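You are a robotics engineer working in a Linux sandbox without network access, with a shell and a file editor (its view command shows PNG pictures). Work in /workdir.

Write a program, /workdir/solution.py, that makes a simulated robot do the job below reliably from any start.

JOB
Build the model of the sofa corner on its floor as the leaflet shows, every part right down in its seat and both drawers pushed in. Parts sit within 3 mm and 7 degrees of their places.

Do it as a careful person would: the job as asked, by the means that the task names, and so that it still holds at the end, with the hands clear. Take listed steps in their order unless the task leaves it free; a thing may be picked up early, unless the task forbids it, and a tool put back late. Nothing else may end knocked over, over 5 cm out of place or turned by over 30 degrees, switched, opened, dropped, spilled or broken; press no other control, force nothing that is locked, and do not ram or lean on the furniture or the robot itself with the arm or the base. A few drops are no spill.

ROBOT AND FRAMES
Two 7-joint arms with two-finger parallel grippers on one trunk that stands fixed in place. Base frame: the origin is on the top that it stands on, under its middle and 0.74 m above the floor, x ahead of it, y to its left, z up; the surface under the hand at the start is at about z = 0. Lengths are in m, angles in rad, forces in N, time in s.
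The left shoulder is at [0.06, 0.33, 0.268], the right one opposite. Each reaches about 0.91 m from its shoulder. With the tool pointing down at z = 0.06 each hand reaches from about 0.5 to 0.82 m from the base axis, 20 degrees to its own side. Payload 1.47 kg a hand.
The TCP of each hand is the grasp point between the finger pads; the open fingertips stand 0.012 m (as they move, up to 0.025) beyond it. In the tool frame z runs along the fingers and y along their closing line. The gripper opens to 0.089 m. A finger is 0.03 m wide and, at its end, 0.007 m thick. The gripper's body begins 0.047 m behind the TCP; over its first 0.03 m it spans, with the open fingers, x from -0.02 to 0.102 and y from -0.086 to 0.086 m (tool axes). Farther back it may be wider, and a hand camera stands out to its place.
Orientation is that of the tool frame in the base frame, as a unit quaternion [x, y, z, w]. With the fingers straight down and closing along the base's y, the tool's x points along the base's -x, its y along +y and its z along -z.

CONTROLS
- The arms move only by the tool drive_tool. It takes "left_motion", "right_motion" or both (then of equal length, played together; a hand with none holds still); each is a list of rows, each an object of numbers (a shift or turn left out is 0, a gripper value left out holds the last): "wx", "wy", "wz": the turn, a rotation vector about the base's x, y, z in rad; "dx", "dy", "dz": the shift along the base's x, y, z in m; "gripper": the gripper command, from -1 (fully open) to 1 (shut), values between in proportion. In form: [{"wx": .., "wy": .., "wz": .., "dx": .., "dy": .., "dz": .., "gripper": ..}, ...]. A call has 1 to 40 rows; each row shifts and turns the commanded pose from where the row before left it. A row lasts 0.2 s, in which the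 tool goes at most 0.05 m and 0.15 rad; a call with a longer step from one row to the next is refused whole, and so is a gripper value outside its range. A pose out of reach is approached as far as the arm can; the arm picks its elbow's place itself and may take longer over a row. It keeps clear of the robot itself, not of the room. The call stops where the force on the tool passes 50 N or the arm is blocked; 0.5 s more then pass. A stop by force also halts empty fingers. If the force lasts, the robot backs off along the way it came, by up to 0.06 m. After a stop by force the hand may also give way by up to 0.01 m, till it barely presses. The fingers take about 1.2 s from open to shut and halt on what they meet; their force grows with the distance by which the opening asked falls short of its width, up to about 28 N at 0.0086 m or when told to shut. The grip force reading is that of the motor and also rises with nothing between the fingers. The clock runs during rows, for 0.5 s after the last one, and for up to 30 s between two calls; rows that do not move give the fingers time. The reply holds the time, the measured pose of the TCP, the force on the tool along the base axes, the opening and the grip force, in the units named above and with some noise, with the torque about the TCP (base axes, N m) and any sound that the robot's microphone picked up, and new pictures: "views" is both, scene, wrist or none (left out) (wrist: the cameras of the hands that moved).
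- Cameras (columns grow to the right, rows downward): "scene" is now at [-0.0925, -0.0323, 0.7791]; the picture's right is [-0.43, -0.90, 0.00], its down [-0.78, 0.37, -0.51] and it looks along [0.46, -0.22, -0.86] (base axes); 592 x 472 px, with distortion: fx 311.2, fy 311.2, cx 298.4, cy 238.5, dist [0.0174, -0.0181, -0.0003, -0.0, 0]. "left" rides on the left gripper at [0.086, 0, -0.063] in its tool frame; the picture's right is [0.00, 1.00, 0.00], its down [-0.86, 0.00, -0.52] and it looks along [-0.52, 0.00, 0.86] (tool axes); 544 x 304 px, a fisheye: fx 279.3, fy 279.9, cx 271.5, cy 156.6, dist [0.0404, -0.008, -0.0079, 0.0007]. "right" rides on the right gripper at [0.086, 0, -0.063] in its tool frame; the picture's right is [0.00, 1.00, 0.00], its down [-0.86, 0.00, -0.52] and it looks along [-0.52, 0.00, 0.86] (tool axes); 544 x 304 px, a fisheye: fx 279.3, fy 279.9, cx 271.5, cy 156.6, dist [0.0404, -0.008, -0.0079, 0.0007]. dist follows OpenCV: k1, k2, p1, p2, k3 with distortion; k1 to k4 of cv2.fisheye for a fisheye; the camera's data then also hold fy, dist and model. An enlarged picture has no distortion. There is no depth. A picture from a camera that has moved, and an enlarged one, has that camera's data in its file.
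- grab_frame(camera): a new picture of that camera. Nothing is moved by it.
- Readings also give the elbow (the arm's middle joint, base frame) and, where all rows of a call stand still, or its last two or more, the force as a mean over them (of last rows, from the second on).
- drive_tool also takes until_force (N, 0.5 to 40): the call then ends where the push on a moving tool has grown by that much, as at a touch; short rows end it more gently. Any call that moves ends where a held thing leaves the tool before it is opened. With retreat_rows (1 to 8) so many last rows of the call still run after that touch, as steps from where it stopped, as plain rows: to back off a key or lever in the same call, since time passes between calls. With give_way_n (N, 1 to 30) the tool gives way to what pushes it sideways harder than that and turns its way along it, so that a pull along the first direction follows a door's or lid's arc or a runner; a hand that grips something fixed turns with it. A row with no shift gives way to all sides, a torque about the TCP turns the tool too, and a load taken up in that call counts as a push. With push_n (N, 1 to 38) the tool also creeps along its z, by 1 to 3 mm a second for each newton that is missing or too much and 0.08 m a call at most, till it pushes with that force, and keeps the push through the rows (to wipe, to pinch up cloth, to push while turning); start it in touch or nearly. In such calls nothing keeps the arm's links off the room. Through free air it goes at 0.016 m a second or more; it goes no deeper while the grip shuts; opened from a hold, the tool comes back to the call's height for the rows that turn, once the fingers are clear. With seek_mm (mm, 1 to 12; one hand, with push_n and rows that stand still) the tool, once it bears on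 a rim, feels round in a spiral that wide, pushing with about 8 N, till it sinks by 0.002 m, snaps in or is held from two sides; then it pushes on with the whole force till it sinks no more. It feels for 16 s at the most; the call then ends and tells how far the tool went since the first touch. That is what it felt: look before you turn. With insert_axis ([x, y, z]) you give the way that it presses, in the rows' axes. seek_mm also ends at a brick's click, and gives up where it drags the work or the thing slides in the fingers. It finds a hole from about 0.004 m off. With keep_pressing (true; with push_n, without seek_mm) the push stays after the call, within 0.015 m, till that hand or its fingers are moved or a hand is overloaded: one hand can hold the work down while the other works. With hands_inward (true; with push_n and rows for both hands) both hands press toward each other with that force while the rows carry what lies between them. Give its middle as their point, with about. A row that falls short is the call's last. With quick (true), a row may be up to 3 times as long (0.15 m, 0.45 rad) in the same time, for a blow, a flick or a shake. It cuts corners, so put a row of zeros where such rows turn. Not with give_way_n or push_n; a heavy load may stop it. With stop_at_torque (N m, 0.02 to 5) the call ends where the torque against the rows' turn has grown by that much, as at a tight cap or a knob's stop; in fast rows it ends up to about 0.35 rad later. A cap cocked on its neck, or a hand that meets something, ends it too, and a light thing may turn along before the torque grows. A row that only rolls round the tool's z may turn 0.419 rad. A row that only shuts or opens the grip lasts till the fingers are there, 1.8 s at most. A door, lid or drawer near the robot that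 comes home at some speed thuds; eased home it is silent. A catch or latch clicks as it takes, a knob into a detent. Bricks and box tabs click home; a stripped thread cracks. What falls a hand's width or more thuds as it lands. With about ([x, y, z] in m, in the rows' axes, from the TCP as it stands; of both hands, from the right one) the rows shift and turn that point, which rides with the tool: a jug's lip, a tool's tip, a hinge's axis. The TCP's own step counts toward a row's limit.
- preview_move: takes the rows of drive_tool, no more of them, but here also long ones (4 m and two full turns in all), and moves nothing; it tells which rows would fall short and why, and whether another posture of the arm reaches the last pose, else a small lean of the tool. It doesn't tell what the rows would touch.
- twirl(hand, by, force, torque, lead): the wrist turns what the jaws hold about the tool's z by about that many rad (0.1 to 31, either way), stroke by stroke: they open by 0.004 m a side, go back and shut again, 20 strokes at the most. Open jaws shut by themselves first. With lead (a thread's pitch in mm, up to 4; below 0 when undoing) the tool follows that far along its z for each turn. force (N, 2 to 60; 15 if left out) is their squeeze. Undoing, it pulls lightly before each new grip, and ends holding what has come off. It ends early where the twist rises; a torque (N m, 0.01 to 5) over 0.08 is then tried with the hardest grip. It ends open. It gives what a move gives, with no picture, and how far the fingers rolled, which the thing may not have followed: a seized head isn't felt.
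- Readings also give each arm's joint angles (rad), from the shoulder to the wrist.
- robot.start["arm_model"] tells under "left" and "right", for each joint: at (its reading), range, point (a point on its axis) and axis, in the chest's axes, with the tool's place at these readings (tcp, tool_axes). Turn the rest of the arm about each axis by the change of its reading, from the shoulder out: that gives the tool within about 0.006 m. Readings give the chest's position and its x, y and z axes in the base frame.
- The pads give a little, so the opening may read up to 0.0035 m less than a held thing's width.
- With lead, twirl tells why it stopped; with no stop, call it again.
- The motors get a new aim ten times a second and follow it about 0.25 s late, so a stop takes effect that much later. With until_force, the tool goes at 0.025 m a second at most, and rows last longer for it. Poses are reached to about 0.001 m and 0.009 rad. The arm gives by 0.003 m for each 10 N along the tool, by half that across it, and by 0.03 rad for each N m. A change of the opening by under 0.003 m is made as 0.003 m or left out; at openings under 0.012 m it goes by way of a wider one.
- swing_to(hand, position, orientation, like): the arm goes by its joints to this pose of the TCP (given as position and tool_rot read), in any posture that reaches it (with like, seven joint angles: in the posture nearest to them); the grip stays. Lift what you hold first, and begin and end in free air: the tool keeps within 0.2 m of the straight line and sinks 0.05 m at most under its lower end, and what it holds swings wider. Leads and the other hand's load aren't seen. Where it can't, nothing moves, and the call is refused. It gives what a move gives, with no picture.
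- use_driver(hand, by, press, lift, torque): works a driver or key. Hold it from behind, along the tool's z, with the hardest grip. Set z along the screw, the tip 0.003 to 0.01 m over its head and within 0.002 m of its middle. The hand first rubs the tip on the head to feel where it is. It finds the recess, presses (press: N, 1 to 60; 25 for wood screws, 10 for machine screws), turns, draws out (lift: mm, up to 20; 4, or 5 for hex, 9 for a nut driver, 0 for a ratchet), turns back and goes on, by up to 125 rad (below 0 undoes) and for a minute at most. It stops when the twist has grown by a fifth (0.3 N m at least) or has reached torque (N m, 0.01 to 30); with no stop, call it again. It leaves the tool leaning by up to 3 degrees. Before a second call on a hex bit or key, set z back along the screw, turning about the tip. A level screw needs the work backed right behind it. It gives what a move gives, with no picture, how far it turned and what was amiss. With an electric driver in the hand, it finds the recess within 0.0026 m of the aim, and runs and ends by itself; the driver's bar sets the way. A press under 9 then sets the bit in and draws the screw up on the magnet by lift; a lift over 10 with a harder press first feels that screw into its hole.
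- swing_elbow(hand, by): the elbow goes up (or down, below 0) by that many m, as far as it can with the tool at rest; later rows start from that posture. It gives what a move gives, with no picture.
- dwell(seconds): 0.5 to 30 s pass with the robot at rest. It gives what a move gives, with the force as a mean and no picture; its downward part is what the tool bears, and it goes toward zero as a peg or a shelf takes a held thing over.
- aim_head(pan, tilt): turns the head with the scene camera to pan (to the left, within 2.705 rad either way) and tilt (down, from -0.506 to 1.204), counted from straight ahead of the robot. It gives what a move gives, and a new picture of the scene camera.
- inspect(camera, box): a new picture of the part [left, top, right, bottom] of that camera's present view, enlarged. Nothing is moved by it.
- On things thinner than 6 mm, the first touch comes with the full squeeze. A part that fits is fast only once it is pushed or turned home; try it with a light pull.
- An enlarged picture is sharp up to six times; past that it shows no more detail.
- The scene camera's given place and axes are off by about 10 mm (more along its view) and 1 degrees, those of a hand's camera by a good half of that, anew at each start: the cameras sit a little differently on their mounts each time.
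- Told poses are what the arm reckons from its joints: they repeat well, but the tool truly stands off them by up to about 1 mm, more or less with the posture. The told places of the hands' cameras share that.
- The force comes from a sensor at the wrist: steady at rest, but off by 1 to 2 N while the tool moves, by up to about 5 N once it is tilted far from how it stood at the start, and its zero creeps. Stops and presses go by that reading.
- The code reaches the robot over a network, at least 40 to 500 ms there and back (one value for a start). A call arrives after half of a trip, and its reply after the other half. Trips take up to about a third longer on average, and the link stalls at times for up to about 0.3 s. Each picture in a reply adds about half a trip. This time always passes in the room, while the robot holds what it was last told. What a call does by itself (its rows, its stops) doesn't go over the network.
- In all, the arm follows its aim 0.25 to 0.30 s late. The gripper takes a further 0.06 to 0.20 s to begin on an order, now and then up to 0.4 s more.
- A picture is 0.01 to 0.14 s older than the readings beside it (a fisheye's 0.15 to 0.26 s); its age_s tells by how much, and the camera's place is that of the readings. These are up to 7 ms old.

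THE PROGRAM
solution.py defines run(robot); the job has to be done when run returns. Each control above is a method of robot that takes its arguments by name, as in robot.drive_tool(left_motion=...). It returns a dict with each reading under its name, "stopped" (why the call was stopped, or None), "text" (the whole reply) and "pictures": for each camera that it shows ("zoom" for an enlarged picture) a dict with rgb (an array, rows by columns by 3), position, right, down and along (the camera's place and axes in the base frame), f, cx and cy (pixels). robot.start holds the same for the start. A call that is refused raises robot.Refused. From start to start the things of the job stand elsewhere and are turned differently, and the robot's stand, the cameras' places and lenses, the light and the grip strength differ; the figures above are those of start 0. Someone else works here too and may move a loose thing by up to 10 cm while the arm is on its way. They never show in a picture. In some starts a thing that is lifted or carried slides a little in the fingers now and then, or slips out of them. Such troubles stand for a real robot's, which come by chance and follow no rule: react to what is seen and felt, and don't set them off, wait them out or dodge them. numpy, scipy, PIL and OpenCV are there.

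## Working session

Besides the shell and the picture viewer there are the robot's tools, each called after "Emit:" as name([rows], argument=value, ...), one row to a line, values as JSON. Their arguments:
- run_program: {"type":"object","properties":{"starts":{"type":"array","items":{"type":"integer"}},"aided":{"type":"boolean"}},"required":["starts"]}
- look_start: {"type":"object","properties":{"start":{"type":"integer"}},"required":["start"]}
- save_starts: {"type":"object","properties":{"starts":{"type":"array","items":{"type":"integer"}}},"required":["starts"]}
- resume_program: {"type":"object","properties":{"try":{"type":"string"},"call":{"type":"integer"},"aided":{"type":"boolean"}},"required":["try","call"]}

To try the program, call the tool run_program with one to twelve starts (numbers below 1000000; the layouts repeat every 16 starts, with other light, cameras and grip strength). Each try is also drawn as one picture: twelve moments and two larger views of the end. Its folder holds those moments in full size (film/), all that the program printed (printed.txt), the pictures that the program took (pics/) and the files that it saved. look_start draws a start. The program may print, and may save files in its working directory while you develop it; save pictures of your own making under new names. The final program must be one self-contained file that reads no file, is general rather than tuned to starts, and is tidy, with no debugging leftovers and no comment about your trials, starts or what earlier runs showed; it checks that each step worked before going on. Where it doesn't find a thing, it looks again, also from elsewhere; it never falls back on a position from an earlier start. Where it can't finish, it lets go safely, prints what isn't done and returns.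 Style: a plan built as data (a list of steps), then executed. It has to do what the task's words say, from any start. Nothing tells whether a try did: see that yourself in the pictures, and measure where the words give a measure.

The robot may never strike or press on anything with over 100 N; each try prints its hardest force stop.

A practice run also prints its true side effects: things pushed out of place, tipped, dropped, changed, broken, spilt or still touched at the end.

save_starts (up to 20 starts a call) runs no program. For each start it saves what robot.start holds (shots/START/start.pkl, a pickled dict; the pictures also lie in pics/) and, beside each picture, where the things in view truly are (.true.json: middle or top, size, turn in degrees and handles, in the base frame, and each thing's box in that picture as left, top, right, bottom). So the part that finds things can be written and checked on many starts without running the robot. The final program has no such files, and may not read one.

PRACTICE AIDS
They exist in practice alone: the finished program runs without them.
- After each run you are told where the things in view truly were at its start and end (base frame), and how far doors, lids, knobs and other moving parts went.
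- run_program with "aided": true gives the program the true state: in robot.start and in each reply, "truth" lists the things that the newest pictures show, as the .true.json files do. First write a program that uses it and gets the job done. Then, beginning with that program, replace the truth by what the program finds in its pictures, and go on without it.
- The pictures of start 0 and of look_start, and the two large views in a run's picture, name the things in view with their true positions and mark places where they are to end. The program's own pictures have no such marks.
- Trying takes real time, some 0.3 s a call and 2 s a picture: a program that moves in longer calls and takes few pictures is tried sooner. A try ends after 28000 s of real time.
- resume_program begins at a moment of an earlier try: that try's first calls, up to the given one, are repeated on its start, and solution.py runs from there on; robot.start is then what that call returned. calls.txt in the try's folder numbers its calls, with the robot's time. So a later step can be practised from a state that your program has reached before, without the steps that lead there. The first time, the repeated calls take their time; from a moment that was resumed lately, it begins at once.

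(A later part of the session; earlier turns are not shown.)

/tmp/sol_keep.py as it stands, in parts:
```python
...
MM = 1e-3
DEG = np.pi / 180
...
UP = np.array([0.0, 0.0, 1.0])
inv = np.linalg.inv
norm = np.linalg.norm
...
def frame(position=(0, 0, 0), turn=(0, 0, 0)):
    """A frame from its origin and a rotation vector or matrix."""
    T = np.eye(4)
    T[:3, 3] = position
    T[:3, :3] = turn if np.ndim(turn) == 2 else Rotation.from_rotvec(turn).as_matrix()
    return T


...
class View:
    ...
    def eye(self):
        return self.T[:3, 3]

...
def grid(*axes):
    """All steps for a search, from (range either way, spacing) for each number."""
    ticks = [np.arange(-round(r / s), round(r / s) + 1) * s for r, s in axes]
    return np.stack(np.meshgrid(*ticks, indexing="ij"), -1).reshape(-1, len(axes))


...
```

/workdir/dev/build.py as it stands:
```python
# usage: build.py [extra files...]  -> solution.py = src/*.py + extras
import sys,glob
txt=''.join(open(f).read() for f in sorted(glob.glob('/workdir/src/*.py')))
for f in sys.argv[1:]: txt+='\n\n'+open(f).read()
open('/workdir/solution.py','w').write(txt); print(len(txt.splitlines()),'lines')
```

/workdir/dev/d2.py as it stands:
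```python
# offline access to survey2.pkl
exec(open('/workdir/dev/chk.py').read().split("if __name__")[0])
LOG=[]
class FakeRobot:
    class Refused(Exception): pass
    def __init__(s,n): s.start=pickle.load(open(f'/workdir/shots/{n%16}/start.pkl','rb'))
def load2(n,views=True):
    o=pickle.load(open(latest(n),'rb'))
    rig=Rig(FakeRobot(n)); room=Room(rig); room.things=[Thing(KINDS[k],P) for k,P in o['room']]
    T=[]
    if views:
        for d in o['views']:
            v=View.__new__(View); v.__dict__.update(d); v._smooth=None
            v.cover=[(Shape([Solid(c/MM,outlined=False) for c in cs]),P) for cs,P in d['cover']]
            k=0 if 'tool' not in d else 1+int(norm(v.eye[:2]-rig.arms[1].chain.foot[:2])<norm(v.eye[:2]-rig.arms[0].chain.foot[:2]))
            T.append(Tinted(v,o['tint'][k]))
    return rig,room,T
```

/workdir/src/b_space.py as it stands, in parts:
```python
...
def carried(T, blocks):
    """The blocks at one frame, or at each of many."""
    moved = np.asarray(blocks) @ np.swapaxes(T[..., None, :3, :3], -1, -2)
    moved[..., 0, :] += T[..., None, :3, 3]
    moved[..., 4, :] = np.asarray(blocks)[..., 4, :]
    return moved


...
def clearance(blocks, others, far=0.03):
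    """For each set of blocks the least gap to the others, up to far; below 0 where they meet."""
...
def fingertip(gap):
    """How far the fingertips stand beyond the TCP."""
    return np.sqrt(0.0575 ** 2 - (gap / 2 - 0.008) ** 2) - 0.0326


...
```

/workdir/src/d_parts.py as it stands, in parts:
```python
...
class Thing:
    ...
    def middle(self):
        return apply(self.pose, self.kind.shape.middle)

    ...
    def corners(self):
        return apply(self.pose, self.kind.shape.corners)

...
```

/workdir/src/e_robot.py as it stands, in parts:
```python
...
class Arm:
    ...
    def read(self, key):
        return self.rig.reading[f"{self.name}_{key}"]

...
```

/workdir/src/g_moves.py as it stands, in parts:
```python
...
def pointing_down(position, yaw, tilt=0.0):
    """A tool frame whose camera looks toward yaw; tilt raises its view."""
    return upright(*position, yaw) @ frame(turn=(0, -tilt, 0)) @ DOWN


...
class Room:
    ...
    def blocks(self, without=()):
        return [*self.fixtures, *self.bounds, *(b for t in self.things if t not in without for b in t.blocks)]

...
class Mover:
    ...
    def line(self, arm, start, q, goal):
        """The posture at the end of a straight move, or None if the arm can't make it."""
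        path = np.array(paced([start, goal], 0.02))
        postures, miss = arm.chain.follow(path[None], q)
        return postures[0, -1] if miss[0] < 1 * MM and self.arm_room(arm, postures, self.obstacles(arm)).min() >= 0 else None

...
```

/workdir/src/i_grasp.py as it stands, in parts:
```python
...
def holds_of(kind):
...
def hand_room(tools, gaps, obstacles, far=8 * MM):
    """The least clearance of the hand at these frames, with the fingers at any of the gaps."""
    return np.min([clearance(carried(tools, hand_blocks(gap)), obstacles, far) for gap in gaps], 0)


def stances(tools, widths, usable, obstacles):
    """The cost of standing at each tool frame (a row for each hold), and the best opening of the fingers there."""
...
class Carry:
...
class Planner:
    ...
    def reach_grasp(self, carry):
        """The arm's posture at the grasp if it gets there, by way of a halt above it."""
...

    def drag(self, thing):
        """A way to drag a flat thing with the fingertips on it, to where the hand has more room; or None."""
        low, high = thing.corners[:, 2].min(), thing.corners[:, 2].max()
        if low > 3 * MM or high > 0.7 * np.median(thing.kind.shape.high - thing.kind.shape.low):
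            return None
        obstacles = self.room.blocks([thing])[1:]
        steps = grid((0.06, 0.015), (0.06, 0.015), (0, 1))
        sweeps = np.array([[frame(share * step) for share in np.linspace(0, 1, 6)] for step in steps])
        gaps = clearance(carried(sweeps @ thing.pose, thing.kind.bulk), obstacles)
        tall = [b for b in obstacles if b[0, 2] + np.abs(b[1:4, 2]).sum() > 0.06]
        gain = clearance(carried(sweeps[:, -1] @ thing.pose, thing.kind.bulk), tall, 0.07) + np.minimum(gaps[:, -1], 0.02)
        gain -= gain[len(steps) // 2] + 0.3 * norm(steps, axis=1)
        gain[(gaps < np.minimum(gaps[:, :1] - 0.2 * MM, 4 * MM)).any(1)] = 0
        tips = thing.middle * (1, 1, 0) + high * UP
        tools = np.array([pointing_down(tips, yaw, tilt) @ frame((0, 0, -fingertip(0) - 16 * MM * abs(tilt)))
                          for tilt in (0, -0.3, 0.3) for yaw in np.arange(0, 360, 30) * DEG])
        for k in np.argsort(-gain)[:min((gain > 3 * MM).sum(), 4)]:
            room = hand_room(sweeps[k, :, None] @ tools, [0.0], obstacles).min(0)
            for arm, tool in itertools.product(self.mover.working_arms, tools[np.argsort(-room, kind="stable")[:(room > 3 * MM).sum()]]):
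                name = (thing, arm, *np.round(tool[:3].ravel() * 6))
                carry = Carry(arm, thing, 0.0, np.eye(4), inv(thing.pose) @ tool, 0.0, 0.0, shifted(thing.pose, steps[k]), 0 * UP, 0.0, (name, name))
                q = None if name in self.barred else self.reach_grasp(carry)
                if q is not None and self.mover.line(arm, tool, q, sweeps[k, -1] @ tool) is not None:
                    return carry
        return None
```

```bash
cd /workdir && python - <<'E'
s=open('src/i_grasp.py').read(); a=s.index('    def drag(')
s=s[:a]+'''    def drags(self, thing):
        """The short, free ways over the table after which the thing can be gripped, best first, as frames along each."""
        holds, obstacles = holds_of(thing.kind), self.room.blocks([thing])[1:]
        steps = grid((0.06, 0.015), (0.06, 0.015), (0, 1))
        sweeps = np.array([[frame(share * step) for share in np.linspace(0, 1, 6)] for step in steps if step.any()])
        gaps = clearance(carried(sweeps @ thing.pose, thing.kind.bulk), obstacles)
        sweeps = sweeps[(gaps >= np.minimum(gaps[:, :1] - 0.2 * MM, 4 * MM)).all(1)]
        tools = sweeps[:, -1] @ thing.pose @ holds.frames[::7, None]
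        costs = stances(tools, holds.widths[::7], holds.costs[::7] < np.inf, obstacles)[0] + holds.costs[::7, None]
        costs = costs.min(0) + 10 * norm(sweeps[:, -1, :3, 3], axis=1)
        return sweeps[np.argsort(costs)[:np.isfinite(costs).sum()]]

    def drag(self, thing):
        """A way to drag a flat thing with the fingertips on it, to where the hand has more room; or None."""
        low, high = thing.corners[:, 2].min(), thing.corners[:, 2].max()
        if low > 3 * MM or high > 0.7 * np.median(thing.kind.shape.high - thing.kind.shape.low):
            return None
        tools = np.array([pointing_down((*thing.middle[:2], high), yaw, tilt) @ frame((0, 0, -fingertip(0) - 16 * MM * abs(tilt)))
                          for tilt in (0, -0.3, 0.3) for yaw in np.arange(0, 360, 30) * DEG])
        for sweep in self.drags(thing)[:4]:
            room = hand_room(sweep[:, None] @ tools, [0.0], self.room.blocks([thing])[1:]).min(0)
            for arm, tool in itertools.product(self.mover.working_arms, tools[np.argsort(-room, kind="stable")[:(room > 3 * MM).sum()]]):
                name = (thing, arm, *np.round(tool[:3].ravel() * 6))
                carry = Carry(arm, thing, 0.0, np.eye(4), inv(thing.pose) @ tool, 0.0, 0.0, sweep[-1] @ thing.pose, 0 * UP, 0.0, (name, name))
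                q = None if name in self.barred else self.reach_grasp(carry)
                if q is not None and self.mover.line(arm, tool, q, sweep[-1] @ tool) is not None:
                    return carry
        return None
'''
open('src/i_grasp.py','w').write(s)
E
python dev/build.py dev/x7.py; python dev/p1.py 8 | cut -c1-190
```

```text
2284 lines
   8 rear left leg R w13 t15/15 m9/9 h[0, 2, 21] so22 2.9s
   8 left trestle R w48 t-15/-15 m9/5 h[4, 0, 21] so22 2.3s
   8 right trestle R w48 t-30/-30 m9/5 h[11, 0, 26] so22 1.3s
8 done 54 s
```

Emit:
run_program(starts=[1,3,5,6,8,10])

```text
start 1: the program ran to its end; ended at 1016 s after 639 calls; force stops 0; side effects: none; picture: runs/027_start1/film.png
truly, at the start (base frame, m): model sofa leg middle [0.365, 0.152, 0.02], turned 170.0 degrees; model sofa leg middle [0.468, -0.131, 0.02], turned 126.0 degrees; model sofa leg middle [0.136, -0.169, 0.02], turned 99.0 degrees; model sofa base middle [0.295, 0.036, 0.012], turned -87.0 degrees; model seat pad middle [0.093, 0.2, 0.007], turned 69.0 degrees; model armrest middle [0.106, 0.047, 0.016], turned -70.0 degrees; model seat pad middle [0.375, 0.001, 0.007], turned -104.0 degrees; model armrest middle [0.165, 0.129, 0.016], turned -11.0 degrees; model sofa back middle [0.328, 0.291, 0.025], turned -14.0 degrees; model table trestle middle [0.149, -0.384, 0.025], turned -95.0 degrees; model table top middle [0.301, -0.503, 0.005], turned 94.0 degrees; model sideboard middle [0.387, -0.513, 0.039], turned -97.0 degrees; model drawer middle [0.31, -0.637, 0.01], turned -143.0 degrees; model drawer middle [0.393, -0.672, 0.01], turned -175.0 degrees; model window middle [0.509, -0.574, 0.076], turned -120.0 degrees; model leaflet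 middle [0.61, -0.177, 0.133], turned -88.0 degrees
truly, at the end (base frame, m): model sofa leg middle [0.358, -0.286, 0.039], turned 124.0 degrees; model sofa leg middle [0.324, -0.154, 0.039], turned 164.0 degrees; model sofa leg middle [0.323, -0.286, 0.039], turned 81.0 degrees; model sofa base middle [0.341, -0.22, 0.064], turned -90.0 degrees; model seat pad middle [0.334, -0.187, 0.075], turned 90.0 degrees; model armrest middle [0.333, -0.295, 0.084], turned -90.0 degrees; model seat pad middle [0.334, -0.253, 0.075], turned -90.0 degrees; model armrest middle [0.333, -0.145, 0.084], turned -90.0 degrees; model sofa back middle [0.363, -0.221, 0.093], turned -90.0 degrees; model table trestle middle [0.149, -0.384, 0.025], turned -95.0 degrees; model table trestle middle [0.246, -0.188, 0.045], turned 90.0 degrees; model table top middle [0.301, -0.503, 0.005], turned 94.0 degrees; model lamp stand middle [0.238, -0.767, 0.056], turned -54.0 degrees; model lampshade middle [0.03, -0.573, 0.014], turned -107.0 degrees; model sideboard middle [0.387, -0.513, 0.039], turned -97.0 degrees; model drawer middle [0.31, -0.637, 0.01], turned -143.0 degrees
left 5 [0.21 0.12 0.2  0.23 0.2 ]
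right 5 [0.49 0.3  0.3  0.4  0.65]
On the way with the pad: the right arm was stopped: stopped in row 7 (right hand): the held thing left the tool; the commanded pose is now the measured one.
right seat pad: the pad slipped out of the fingers.
On the way with the pad: the right arm was stopped: stopped in row 5 (right hand): the held thing left the tool; the commanded pose is now the measured one.
right seat pad: the pad slipped out of the fingers.
sofa back: the back is not to be seen in its seat.
right trestle: the right hand can't take the trestle that way.
right trestle: the right hand can't take the trestle that way.
right trestle: the right arm was stopped: stopped in row 16 (right hand): the arm was blocked (arm near the robot's body); the commanded pose is now the measured one.
right trestle: the right hand can't take the trestle that way.
right trestle: the right hand can't take the trestle that way.
right trestle: the right hand can't take the trestle that way.
right trestle: the trestle can't be taken as it was seen.
right trestle: the right hand can't take the trestle that way.
right trestle: the right hand can't take the trestle that way.
right trestle: the right arm was stopped: stopped in row 14 (right hand): the arm was blocked (arm near the robot's body); the commanded pose is now the measured one.
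right trestle: the right hand can't take the trestle that way.
right trestle: the right hand can't take the trestle that way.
right trestle: the right hand can't take the trestle that way.
right trestle: the trestle can't be taken as it was seen.
right trestle: the right hand can't take the trestle that way.
right trestle: the right hand can't take the trestle that way.
right trestle: the right arm was stopped: stopped in row 14 (right hand): the arm was blocked (arm near the robot's body); the commanded pose is now the measured one.
right trestle: the right hand can't take the trestle that way.
Stopped: the right trestle could not be put in its seat.
958 s
Not done: right trestle, table top, lamp stand, lampshade, sideboard, vase, left drawer, right drawer, window.

start 3: the program ran to its end; ended at 1021 s after 652 calls; force stops 0; side effects: none; picture: runs/027_start3/film.png
truly, at the start (base frame, m): model sofa leg middle [0.446, 0.23, 0.02], turned 29.0 degrees; model sofa leg middle [0.079, 0.167, 0.02], turned 50.0 degrees; model sofa leg middle [0.121, 0.23, 0.02], turned -71.0 degrees; model sofa leg middle [0.449, 0.315, 0.02], turned 83.0 degrees; model sofa base middle [0.294, 0.256, 0.012], turned -96.0 degrees; model seat pad middle [0.388, 0.433, 0.007], turned -112.0 degrees; model armrest middle [0.56, 0.263, 0.016], turned 63.0 degrees; model seat pad middle [0.382, 0.192, 0.007], turned 87.0 degrees; model armrest middle [0.548, 0.323, 0.016], turned -32.0 degrees; model sofa back middle [0.478, 0.116, 0.025], turned 94.0 degrees; model table trestle middle [0.16, -0.243, 0.025], turned -129.0 degrees; model table trestle middle [0.287, -0.282, 0.025], turned -109.0 degrees; model table top middle [0.069, -0.143, 0.005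], turned -85.0 degrees; model lamp stand middle [0.281, -0.48, 0.056], turned -138.0 degrees; model lampshade middle [0.196, -0.323, 0.014], turned -139.0 degrees; model sideboard middle [0.586, -0.373, 0.039], turned -85.0 degrees
truly, at the end (base frame, m): model sofa leg middle [0.358, -0.086, 0.039], turned -16.0 degrees; model sofa leg middle [0.358, 0.046, 0.039], turned 35.0 degrees; model sofa leg middle [0.323, 0.046, 0.039], turned -146.0 degrees; model sofa leg middle [0.324, -0.086, 0.039], turned 68.0 degrees; model sofa base middle [0.341, -0.02, 0.064], turned -90.0 degrees; model seat pad middle [0.333, -0.053, 0.075], turned 90.0 degrees; model armrest middle [0.333, 0.056, 0.084], turned 90.0 degrees; model seat pad middle [0.333, 0.013, 0.075], turned 90.0 degrees; model armrest middle [0.333, -0.095, 0.084], turned -90.0 degrees; model sofa back middle [0.362, -0.021, 0.093], turned -90.0 degrees; model table trestle middle [0.246, -0.052, 0.045], turned -90.0 degrees; model table trestle middle [0.246, 0.012, 0.045], turned -90.0 degrees; model table top middle [0.246, -0.02, 0.067], turned -90.0 degrees; model lamp stand middle [0.363, 0.101, 0.076], turned -48.0 degrees; model lampshade middle [0.363, 0.101, 0.134], turned -170.0 degrees; model sideboard middle [0.367, -0.171, 0.059], turned -90.0 degrees
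left 5 [0.19 0.24 0.24 0.25 0.14]
right 6 [0.24 0.21 0.2  0.26 0.26 0.23]
right drawer: the drawer is not to be seen in its seat.
853 s
The model is built.

start 5: the program ran to its end; ended at 1106 s after 662 calls; force stops 0; side effects: none; picture: runs/027_start5/film.png
truly, at the start (base frame, m): model sofa leg middle [0.227, 0.218, 0.02], turned -65.0 degrees; model sofa leg middle [0.112, -0.18, 0.02], turned 147.0 degrees; model sofa leg middle [0.046, -0.182, 0.02], turned -52.0 degrees; model sofa base middle [0.413, 0.233, 0.012], turned 156.0 degrees; model seat pad middle [0.426, -0.187, 0.007], turned 154.0 degrees; model armrest middle [0.122, 0.11, 0.016], turned 60.0 degrees; model seat pad middle [0.248, 0.021, 0.007], turned -133.0 degrees; model armrest middle [0.299, -0.061, 0.016], turned -56.0 degrees; model sofa back middle [0.376, 0.062, 0.025], turned -104.0 degrees; model table trestle middle [0.177, -0.526, 0.025], turned -68.0 degrees; model table trestle middle [0.177, -0.609, 0.025], turned -79.0 degrees; model table top middle [0.032, -0.531, 0.005], turned -64.0 degrees; model lamp stand middle [0.147, -0.687, 0.056], turned 134.0 degrees; model lampshade middle [0.421, -0.486, 0.014], turned -96.0 degrees; model sideboard middle [0.27, -0.552, 0.039], turned -176.0 degrees; model drawer middle [0.271, -0.687, 0.01], turned 113.0 degrees
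truly, at the end (base frame, m): model sofa leg middle [0.307, -0.204, 0.039], turned -108.0 degrees; model sofa leg middle [0.274, -0.204, 0.039], turned 177.0 degrees; model sofa leg middle [0.274, -0.336, 0.039], turned 78.0 degrees; model sofa base middle [0.291, -0.27, 0.064], turned -90.0 degrees; model seat pad middle [0.283, -0.237, 0.075], turned 90.0 degrees; model armrest middle [0.283, -0.194, 0.084], turned 90.0 degrees; model seat pad middle [0.283, -0.303, 0.075], turned 90.0 degrees; model armrest middle [0.283, -0.345, 0.084], turned -91.0 degrees; model sofa back middle [0.312, -0.27, 0.093], turned -90.0 degrees; model table trestle middle [0.196, -0.302, 0.045], turned 90.0 degrees; model table trestle middle [0.196, -0.238, 0.045], turned 90.0 degrees; model table top middle [0.196, -0.269, 0.067], turned 90.0 degrees; model lamp stand middle [0.311, -0.15, 0.076], turned -106.0 degrees; model lampshade middle [0.312, -0.15, 0.134], turned -35.0 degrees; model sideboard middle [0.317, -0.422, 0.059], turned -90.0 degrees; model drawer middle [0.308, -0.398, 0.076], turned -92.0 degrees
left 5 [0.28 0.16 0.26 0.2  0.2 ]
right 4 [0.41 0.26 0.38 0.22]
890 s
The model is built.

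start 6: the program ran to its end; ended at 1857 s after 803 calls; force stops 0; side effects: none; picture: runs/027_start6/film.png
truly, at the start (base frame, m): model sofa leg middle [0.27, 0.158, 0.02], turned 45.0 degrees; model sofa leg middle [0.145, -0.235, 0.02], turned -125.0 degrees; model sofa leg middle [0.138, 0.037, 0.02], turned -139.0 degrees; model sofa leg middle [0.355, 0.197, 0.02], turned 74.0 degrees; model sofa base middle [0.31, 0.043, 0.012], turned -85.0 degrees; model seat pad middle [0.561, 0.126, 0.007], turned -34.0 degrees; model armrest middle [0.233, 0.24, 0.016], turned 50.0 degrees; model seat pad middle [0.505, 0.038, 0.007], turned -162.0 degrees; model armrest middle [0.321, 0.209, 0.016], turned -2.0 degrees; model sofa back middle [0.408, 0.074, 0.025], turned -104.0 degrees; model table trestle middle [0.13, -0.41, 0.025], turned -76.0 degrees; model table trestle middle [0.225, -0.524, 0.025], turned -85.0 degrees; model table top middle [0.355, -0.512, 0.005], turned -113.0 degrees; model lamp stand middle [0.115, -0.524, 0.056], turned -11.0 degrees; model lampshade middle [0.159, -0.694, 0.014], turned 142.0 degrees; model sideboard middle [0.271, -0.658, 0.039], turned -80.0 degrees
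truly, at the end (base frame, m): model sofa leg middle [0.324, -0.286, 0.039], turned -40.0 degrees; model sofa leg middle [0.357, -0.286, 0.039], turned -164.0 degrees; model sofa leg middle [0.324, -0.154, 0.039], turned 180.0 degrees; model sofa leg middle [0.357, -0.154, 0.039], turned 74.0 degrees; model sofa base middle [0.34, -0.22, 0.064], turned -90.0 degrees; model seat pad middle [0.332, -0.253, 0.075], turned -90.0 degrees; model armrest middle [0.43, 0.029, 0.009], turned 90.0 degrees; model seat pad middle [0.333, -0.187, 0.075], turned -90.0 degrees; model armrest middle [0.333, -0.145, 0.084], turned -90.0 degrees; model sofa back middle [0.362, -0.221, 0.093], turned -90.0 degrees; model table trestle middle [0.13, -0.41, 0.025], turned -76.0 degrees; model table trestle middle [0.225, -0.524, 0.025], turned -85.0 degrees; model table top middle [0.355, -0.512, 0.005], turned -113.0 degrees; model lamp stand middle [0.115, -0.524, 0.056], turned -11.0 degrees; model lampshade middle [0.159, -0.694, 0.014], turned 142.0 degrees; model sideboard middle [0.271, -0.658, 0.039], turned -80.0 degrees
left 5 [0.21 0.32 0.22 0.21 0.23]
right 5 [0.09 0.21 0.2  0.12 0.11]
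On the way with the armrest: the left arm was stopped: stopped in row 19 (left hand): the held thing left the tool; the commanded pose is now the measured one.
left armrest: the armrest slipped out of the fingers.
On the way with the armrest: the left arm was stopped: stopped in row 17 (left hand): the held thing left the tool; the commanded pose is now the measured one.
left armrest: the armrest slipped out of the fingers.
left armrest: the armrest is not where it was seen.
Stopped: the right armrest could not be put in its seat.
2223 s
Not done: right armrest, left trestle, right trestle, table top, lamp stand, lampshade, sideboard, vase, left drawer, right drawer, window.

start 8: the program ran to its end; ended at 1864 s after 990 calls; force stops 0; side effects: none; picture: runs/027_start8/film.png
truly, at the start (base frame, m): model sofa leg middle [0.17, 0.207, 0.02], turned 166.0 degrees; model sofa leg middle [0.496, -0.056, 0.02], turned 74.0 degrees; model sofa leg middle [0.165, -0.001, 0.02], turned 58.0 degrees; model sofa leg middle [0.336, -0.034, 0.02], turned 161.0 degrees; model sofa base middle [0.32, 0.089, 0.012], turned 66.0 degrees; model seat pad middle [0.459, 0.136, 0.007], turned 93.0 degrees; model armrest middle [0.16, 0.116, 0.016], turned -22.0 degrees; model seat pad middle [0.477, -0.152, 0.007], turned 1.0 degrees; model armrest middle [0.456, 0.219, 0.016], turned 19.0 degrees; model sofa back middle [0.567, 0.027, 0.025], turned -74.0 degrees; model table trestle middle [0.235, -0.47, 0.025], turned -77.0 degrees; model table trestle middle [0.159, -0.467, 0.025], turned -54.0 degrees; model table top middle [0.379, -0.538, 0.005], turned -90.0 degrees; model lamp stand middle [0.291, -0.567, 0.056], turned -53.0 degrees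; model lampshade middle [0.214, -0.618, 0.014], turned 13.0 degrees; model sideboard middle [0.114, -0.592, 0.039], turned -100.0 degrees
truly, at the end (base frame, m): model sofa leg middle [0.358, -0.154, 0.039], turned 106.0 degrees; model sofa leg middle [0.323, -0.154, 0.039], turned 73.0 degrees; model sofa leg middle [0.357, -0.286, 0.039], turned -2.0 degrees; model sofa leg middle [0.323, -0.286, 0.039], turned 120.0 degrees; model sofa base middle [0.341, -0.22, 0.064], turned -90.0 degrees; model seat pad middle [0.333, -0.188, 0.075], turned 90.0 degrees; model armrest middle [0.333, -0.295, 0.084], turned -91.0 degrees; model seat pad middle [0.333, -0.253, 0.075], turned -90.0 degrees; model armrest middle [0.332, -0.145, 0.084], turned -90.0 degrees; model sofa back middle [0.362, -0.22, 0.093], turned -90.0 degrees; model table trestle middle [0.246, -0.188, 0.045], turned 90.0 degrees; model table trestle middle [0.246, -0.252, 0.045], turned 90.0 degrees; model table top middle [0.246, -0.219, 0.067], turned -90.0 degrees; model lamp stand middle [0.362, -0.1, 0.076], turned -180.0 degrees; model lampshade middle [0.363, -0.099, 0.134], turned 118.0 degrees; model sideboard middle [0.367, -0.371, 0.059], turned -90.0 degrees
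left 5 [0.15 0.13 0.13 0.23 0.31]
right 5 [0.63 0.46 0.4  0.2  0.26]
On the way with the leg: the right arm was stopped: stopped in row 6 (right hand): the held thing left the tool; the commanded pose is now the measured one.
front right leg: the leg slipped out of the fingers.
On the way with the pad: the right arm was stopped: stopped in row 7 (right hand): the held thing left the tool; the commanded pose is now the measured one.
right seat pad: the pad slipped out of the fingers.
right seat pad: the pad has been moved.
On the way with the lamp stand: the right arm was stopped: stopped in row 5 (right hand): the held thing left the tool; the commanded pose is now the measured one.
lamp stand: the lamp stand slipped out of the fingers.
lamp stand: the lamp stand is not where it was seen.
lamp stand: the lamp stand is not where it was seen.
lamp stand: the lamp stand is not where it was seen.
lamp stand: the lamp stand is not where it was seen.
lamp stand: the lamp stand is not where it was seen.
sideboard: the sideboard has been moved.
right drawer: the drawer is not to be seen in its seat.
1214 s
The model is built.

start 10: the program ran to its end; ended at 794 s after 399 calls; force stops 0; side effects: none; picture: runs/027_start10/film.png
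truly, at the start (base frame, m): model sofa leg middle [0.151, -0.295, 0.006], turned 125.0 degrees; model sofa leg middle [0.421, 0.041, 0.02], turned 147.0 degrees; model sofa leg middle [0.108, 0.111, 0.02], turned 60.0 degrees; model sofa base middle [0.34, 0.08, 0.012], turned -92.0 degrees; model seat pad middle [0.445, 0.187, 0.007], turned -106.0 degrees; model armrest middle [0.347, 0.23, 0.016], turned 27.0 degrees; model seat pad middle [0.475, -0.251, 0.007], turned -67.0 degrees; model armrest middle [0.171, 0.205, 0.016], turned 137.0 degrees; model sofa back middle [0.479, 0.024, 0.025], turned 80.0 degrees; model table trestle middle [0.115, -0.404, 0.025], turned -94.0 degrees; model table trestle middle [0.194, -0.55, 0.025], turned -78.0 degrees; model table top middle [0.297, -0.508, 0.005], turned -97.0 degrees; model lamp stand middle [0.409, -0.779, 0.056], turned 57.0 degrees; model lampshade middle [0.141, -0.706, 0.014], turned 153.0 degrees; model sideboard middle [0.1, -0.571, 0.039], turned 70.0 degrees; model drawer middle [0.295, -0.66, 0.01], turned -57.0 degrees
truly, at the end (base frame, m): model sofa leg middle [0.357, -0.286, 0.04], turned -112.0 degrees; model sofa leg middle [0.151, -0.295, 0.006], turned 125.0 degrees; model sofa leg middle [0.323, -0.154, 0.04], turned 133.0 degrees; model sofa leg middle [0.357, -0.154, 0.04], turned 0.0 degrees; model sofa base middle [0.34, 0.08, 0.012], turned -92.0 degrees; model seat pad middle [0.445, 0.187, 0.007], turned -106.0 degrees; model armrest middle [0.347, 0.23, 0.016], turned 27.0 degrees; model seat pad middle [0.475, -0.251, 0.007], turned -67.0 degrees; model armrest middle [0.171, 0.205, 0.016], turned 137.0 degrees; model sofa back middle [0.479, 0.024, 0.025], turned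 80.0 degrees; model table trestle middle [0.115, -0.404, 0.025], turned -94.0 degrees; model table trestle middle [0.194, -0.55, 0.025], turned -78.0 degrees; model table top middle [0.297, -0.508, 0.005], turned -97.0 degrees; model lamp stand middle [0.409, -0.779, 0.056], turned 57.0 degrees; model lampshade middle [0.141, -0.706, 0.014], turned 153.0 degrees; model sideboard middle [0.1, -0.571, 0.039], turned 70.0 degrees
left 5 [0.18 0.07 0.22 0.27 0.18]
right 5 [0.21 0.21 0.21 0.1  0.12]
front right leg: the leg can't be taken as it was seen.
front right leg: the leg can't be taken as it was seen.
front right leg: the leg can't be taken as it was seen.
front right leg: the leg can't be taken as it was seen.
front right leg: the leg can't be taken as it was seen.
front right leg: the leg can't be taken as it was seen.
front right leg: the leg can't be taken as it was seen.
front right leg: the leg can't be taken as it was seen.
front right leg: the leg can't be taken as it was seen.
front right leg: the leg can't be taken as it was seen.
Stopped: the front right leg could not be put in its seat.
755 s
Not done: front right leg, sofa base, left seat pad, right seat pad, sofa back, left armrest, right armrest, left trestle, right trestle, table top, lamp stand, lampshade, sideboard, vase, left drawer, right drawer, window.
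```

```bash
cd /workdir; ls; ls src dev; wc -l src/*.py; ls -d try* tries* runs* 2>/dev/null | tail; ls -t | head -20
```

```text
dev
pics
runs
shots
solution.py
src
start0
dev:
base.py
build.py
chk.py
d2.py
data.py
dims.py
floorfit.pkl
floorfit2.pkl
floorfit3.pkl
gn.py
kin.py
lib.py
mkset.py
mont.py
p1.py
p2.py
p3.py
p4.py
p5.py
pm.py
prev_out.pkl
q1.py
q10.py
q2.py
q3.py
q4.py
q5.py
q6.py
q7.py
q8.py
q9.py
s1.py
s10.py
s11.py
s12.py
s13.py
s14.py
s15.py
s2.py
s3.py
s4.py
s5.py
s6.py
s7.py
s8.py
s9.py
set
sh.py
stat.py
t1.py
t10.py
t11.py
t12.py
t2.py
t3.py
t3b.py
t4.py
t5.py
t6.py
t7.py
t8.py
t9.py
u1.py
u2.py
u3.py
u4.py
u5.py
u6.py
vis.py
x1.py
x2.py
x3.py
x4.py
x5.py
x6.py
x7.py
x8.py

src:
a_geometry.py
b_space.py
c_view.py
d_parts.py
e_robot.py
f_sight.py
fa_spot.py
g_moves.py
h_survey.py
i_grasp.py
j_work.py
k_plan.py
   181 src/a_geometry.py
   175 src/b_space.py
   181 src/c_view.py
   142 src/d_parts.py
   198 src/e_robot.py
    80 src/f_sight.py
   208 src/fa_spot.py
   177 src/g_moves.py
   207 src/h_survey.py
   275 src/i_grasp.py
   238 src/j_work.py
   192 src/k_plan.py
  2254 total
runs
runs
solution.py
src
pics
dev
shots
start0
```

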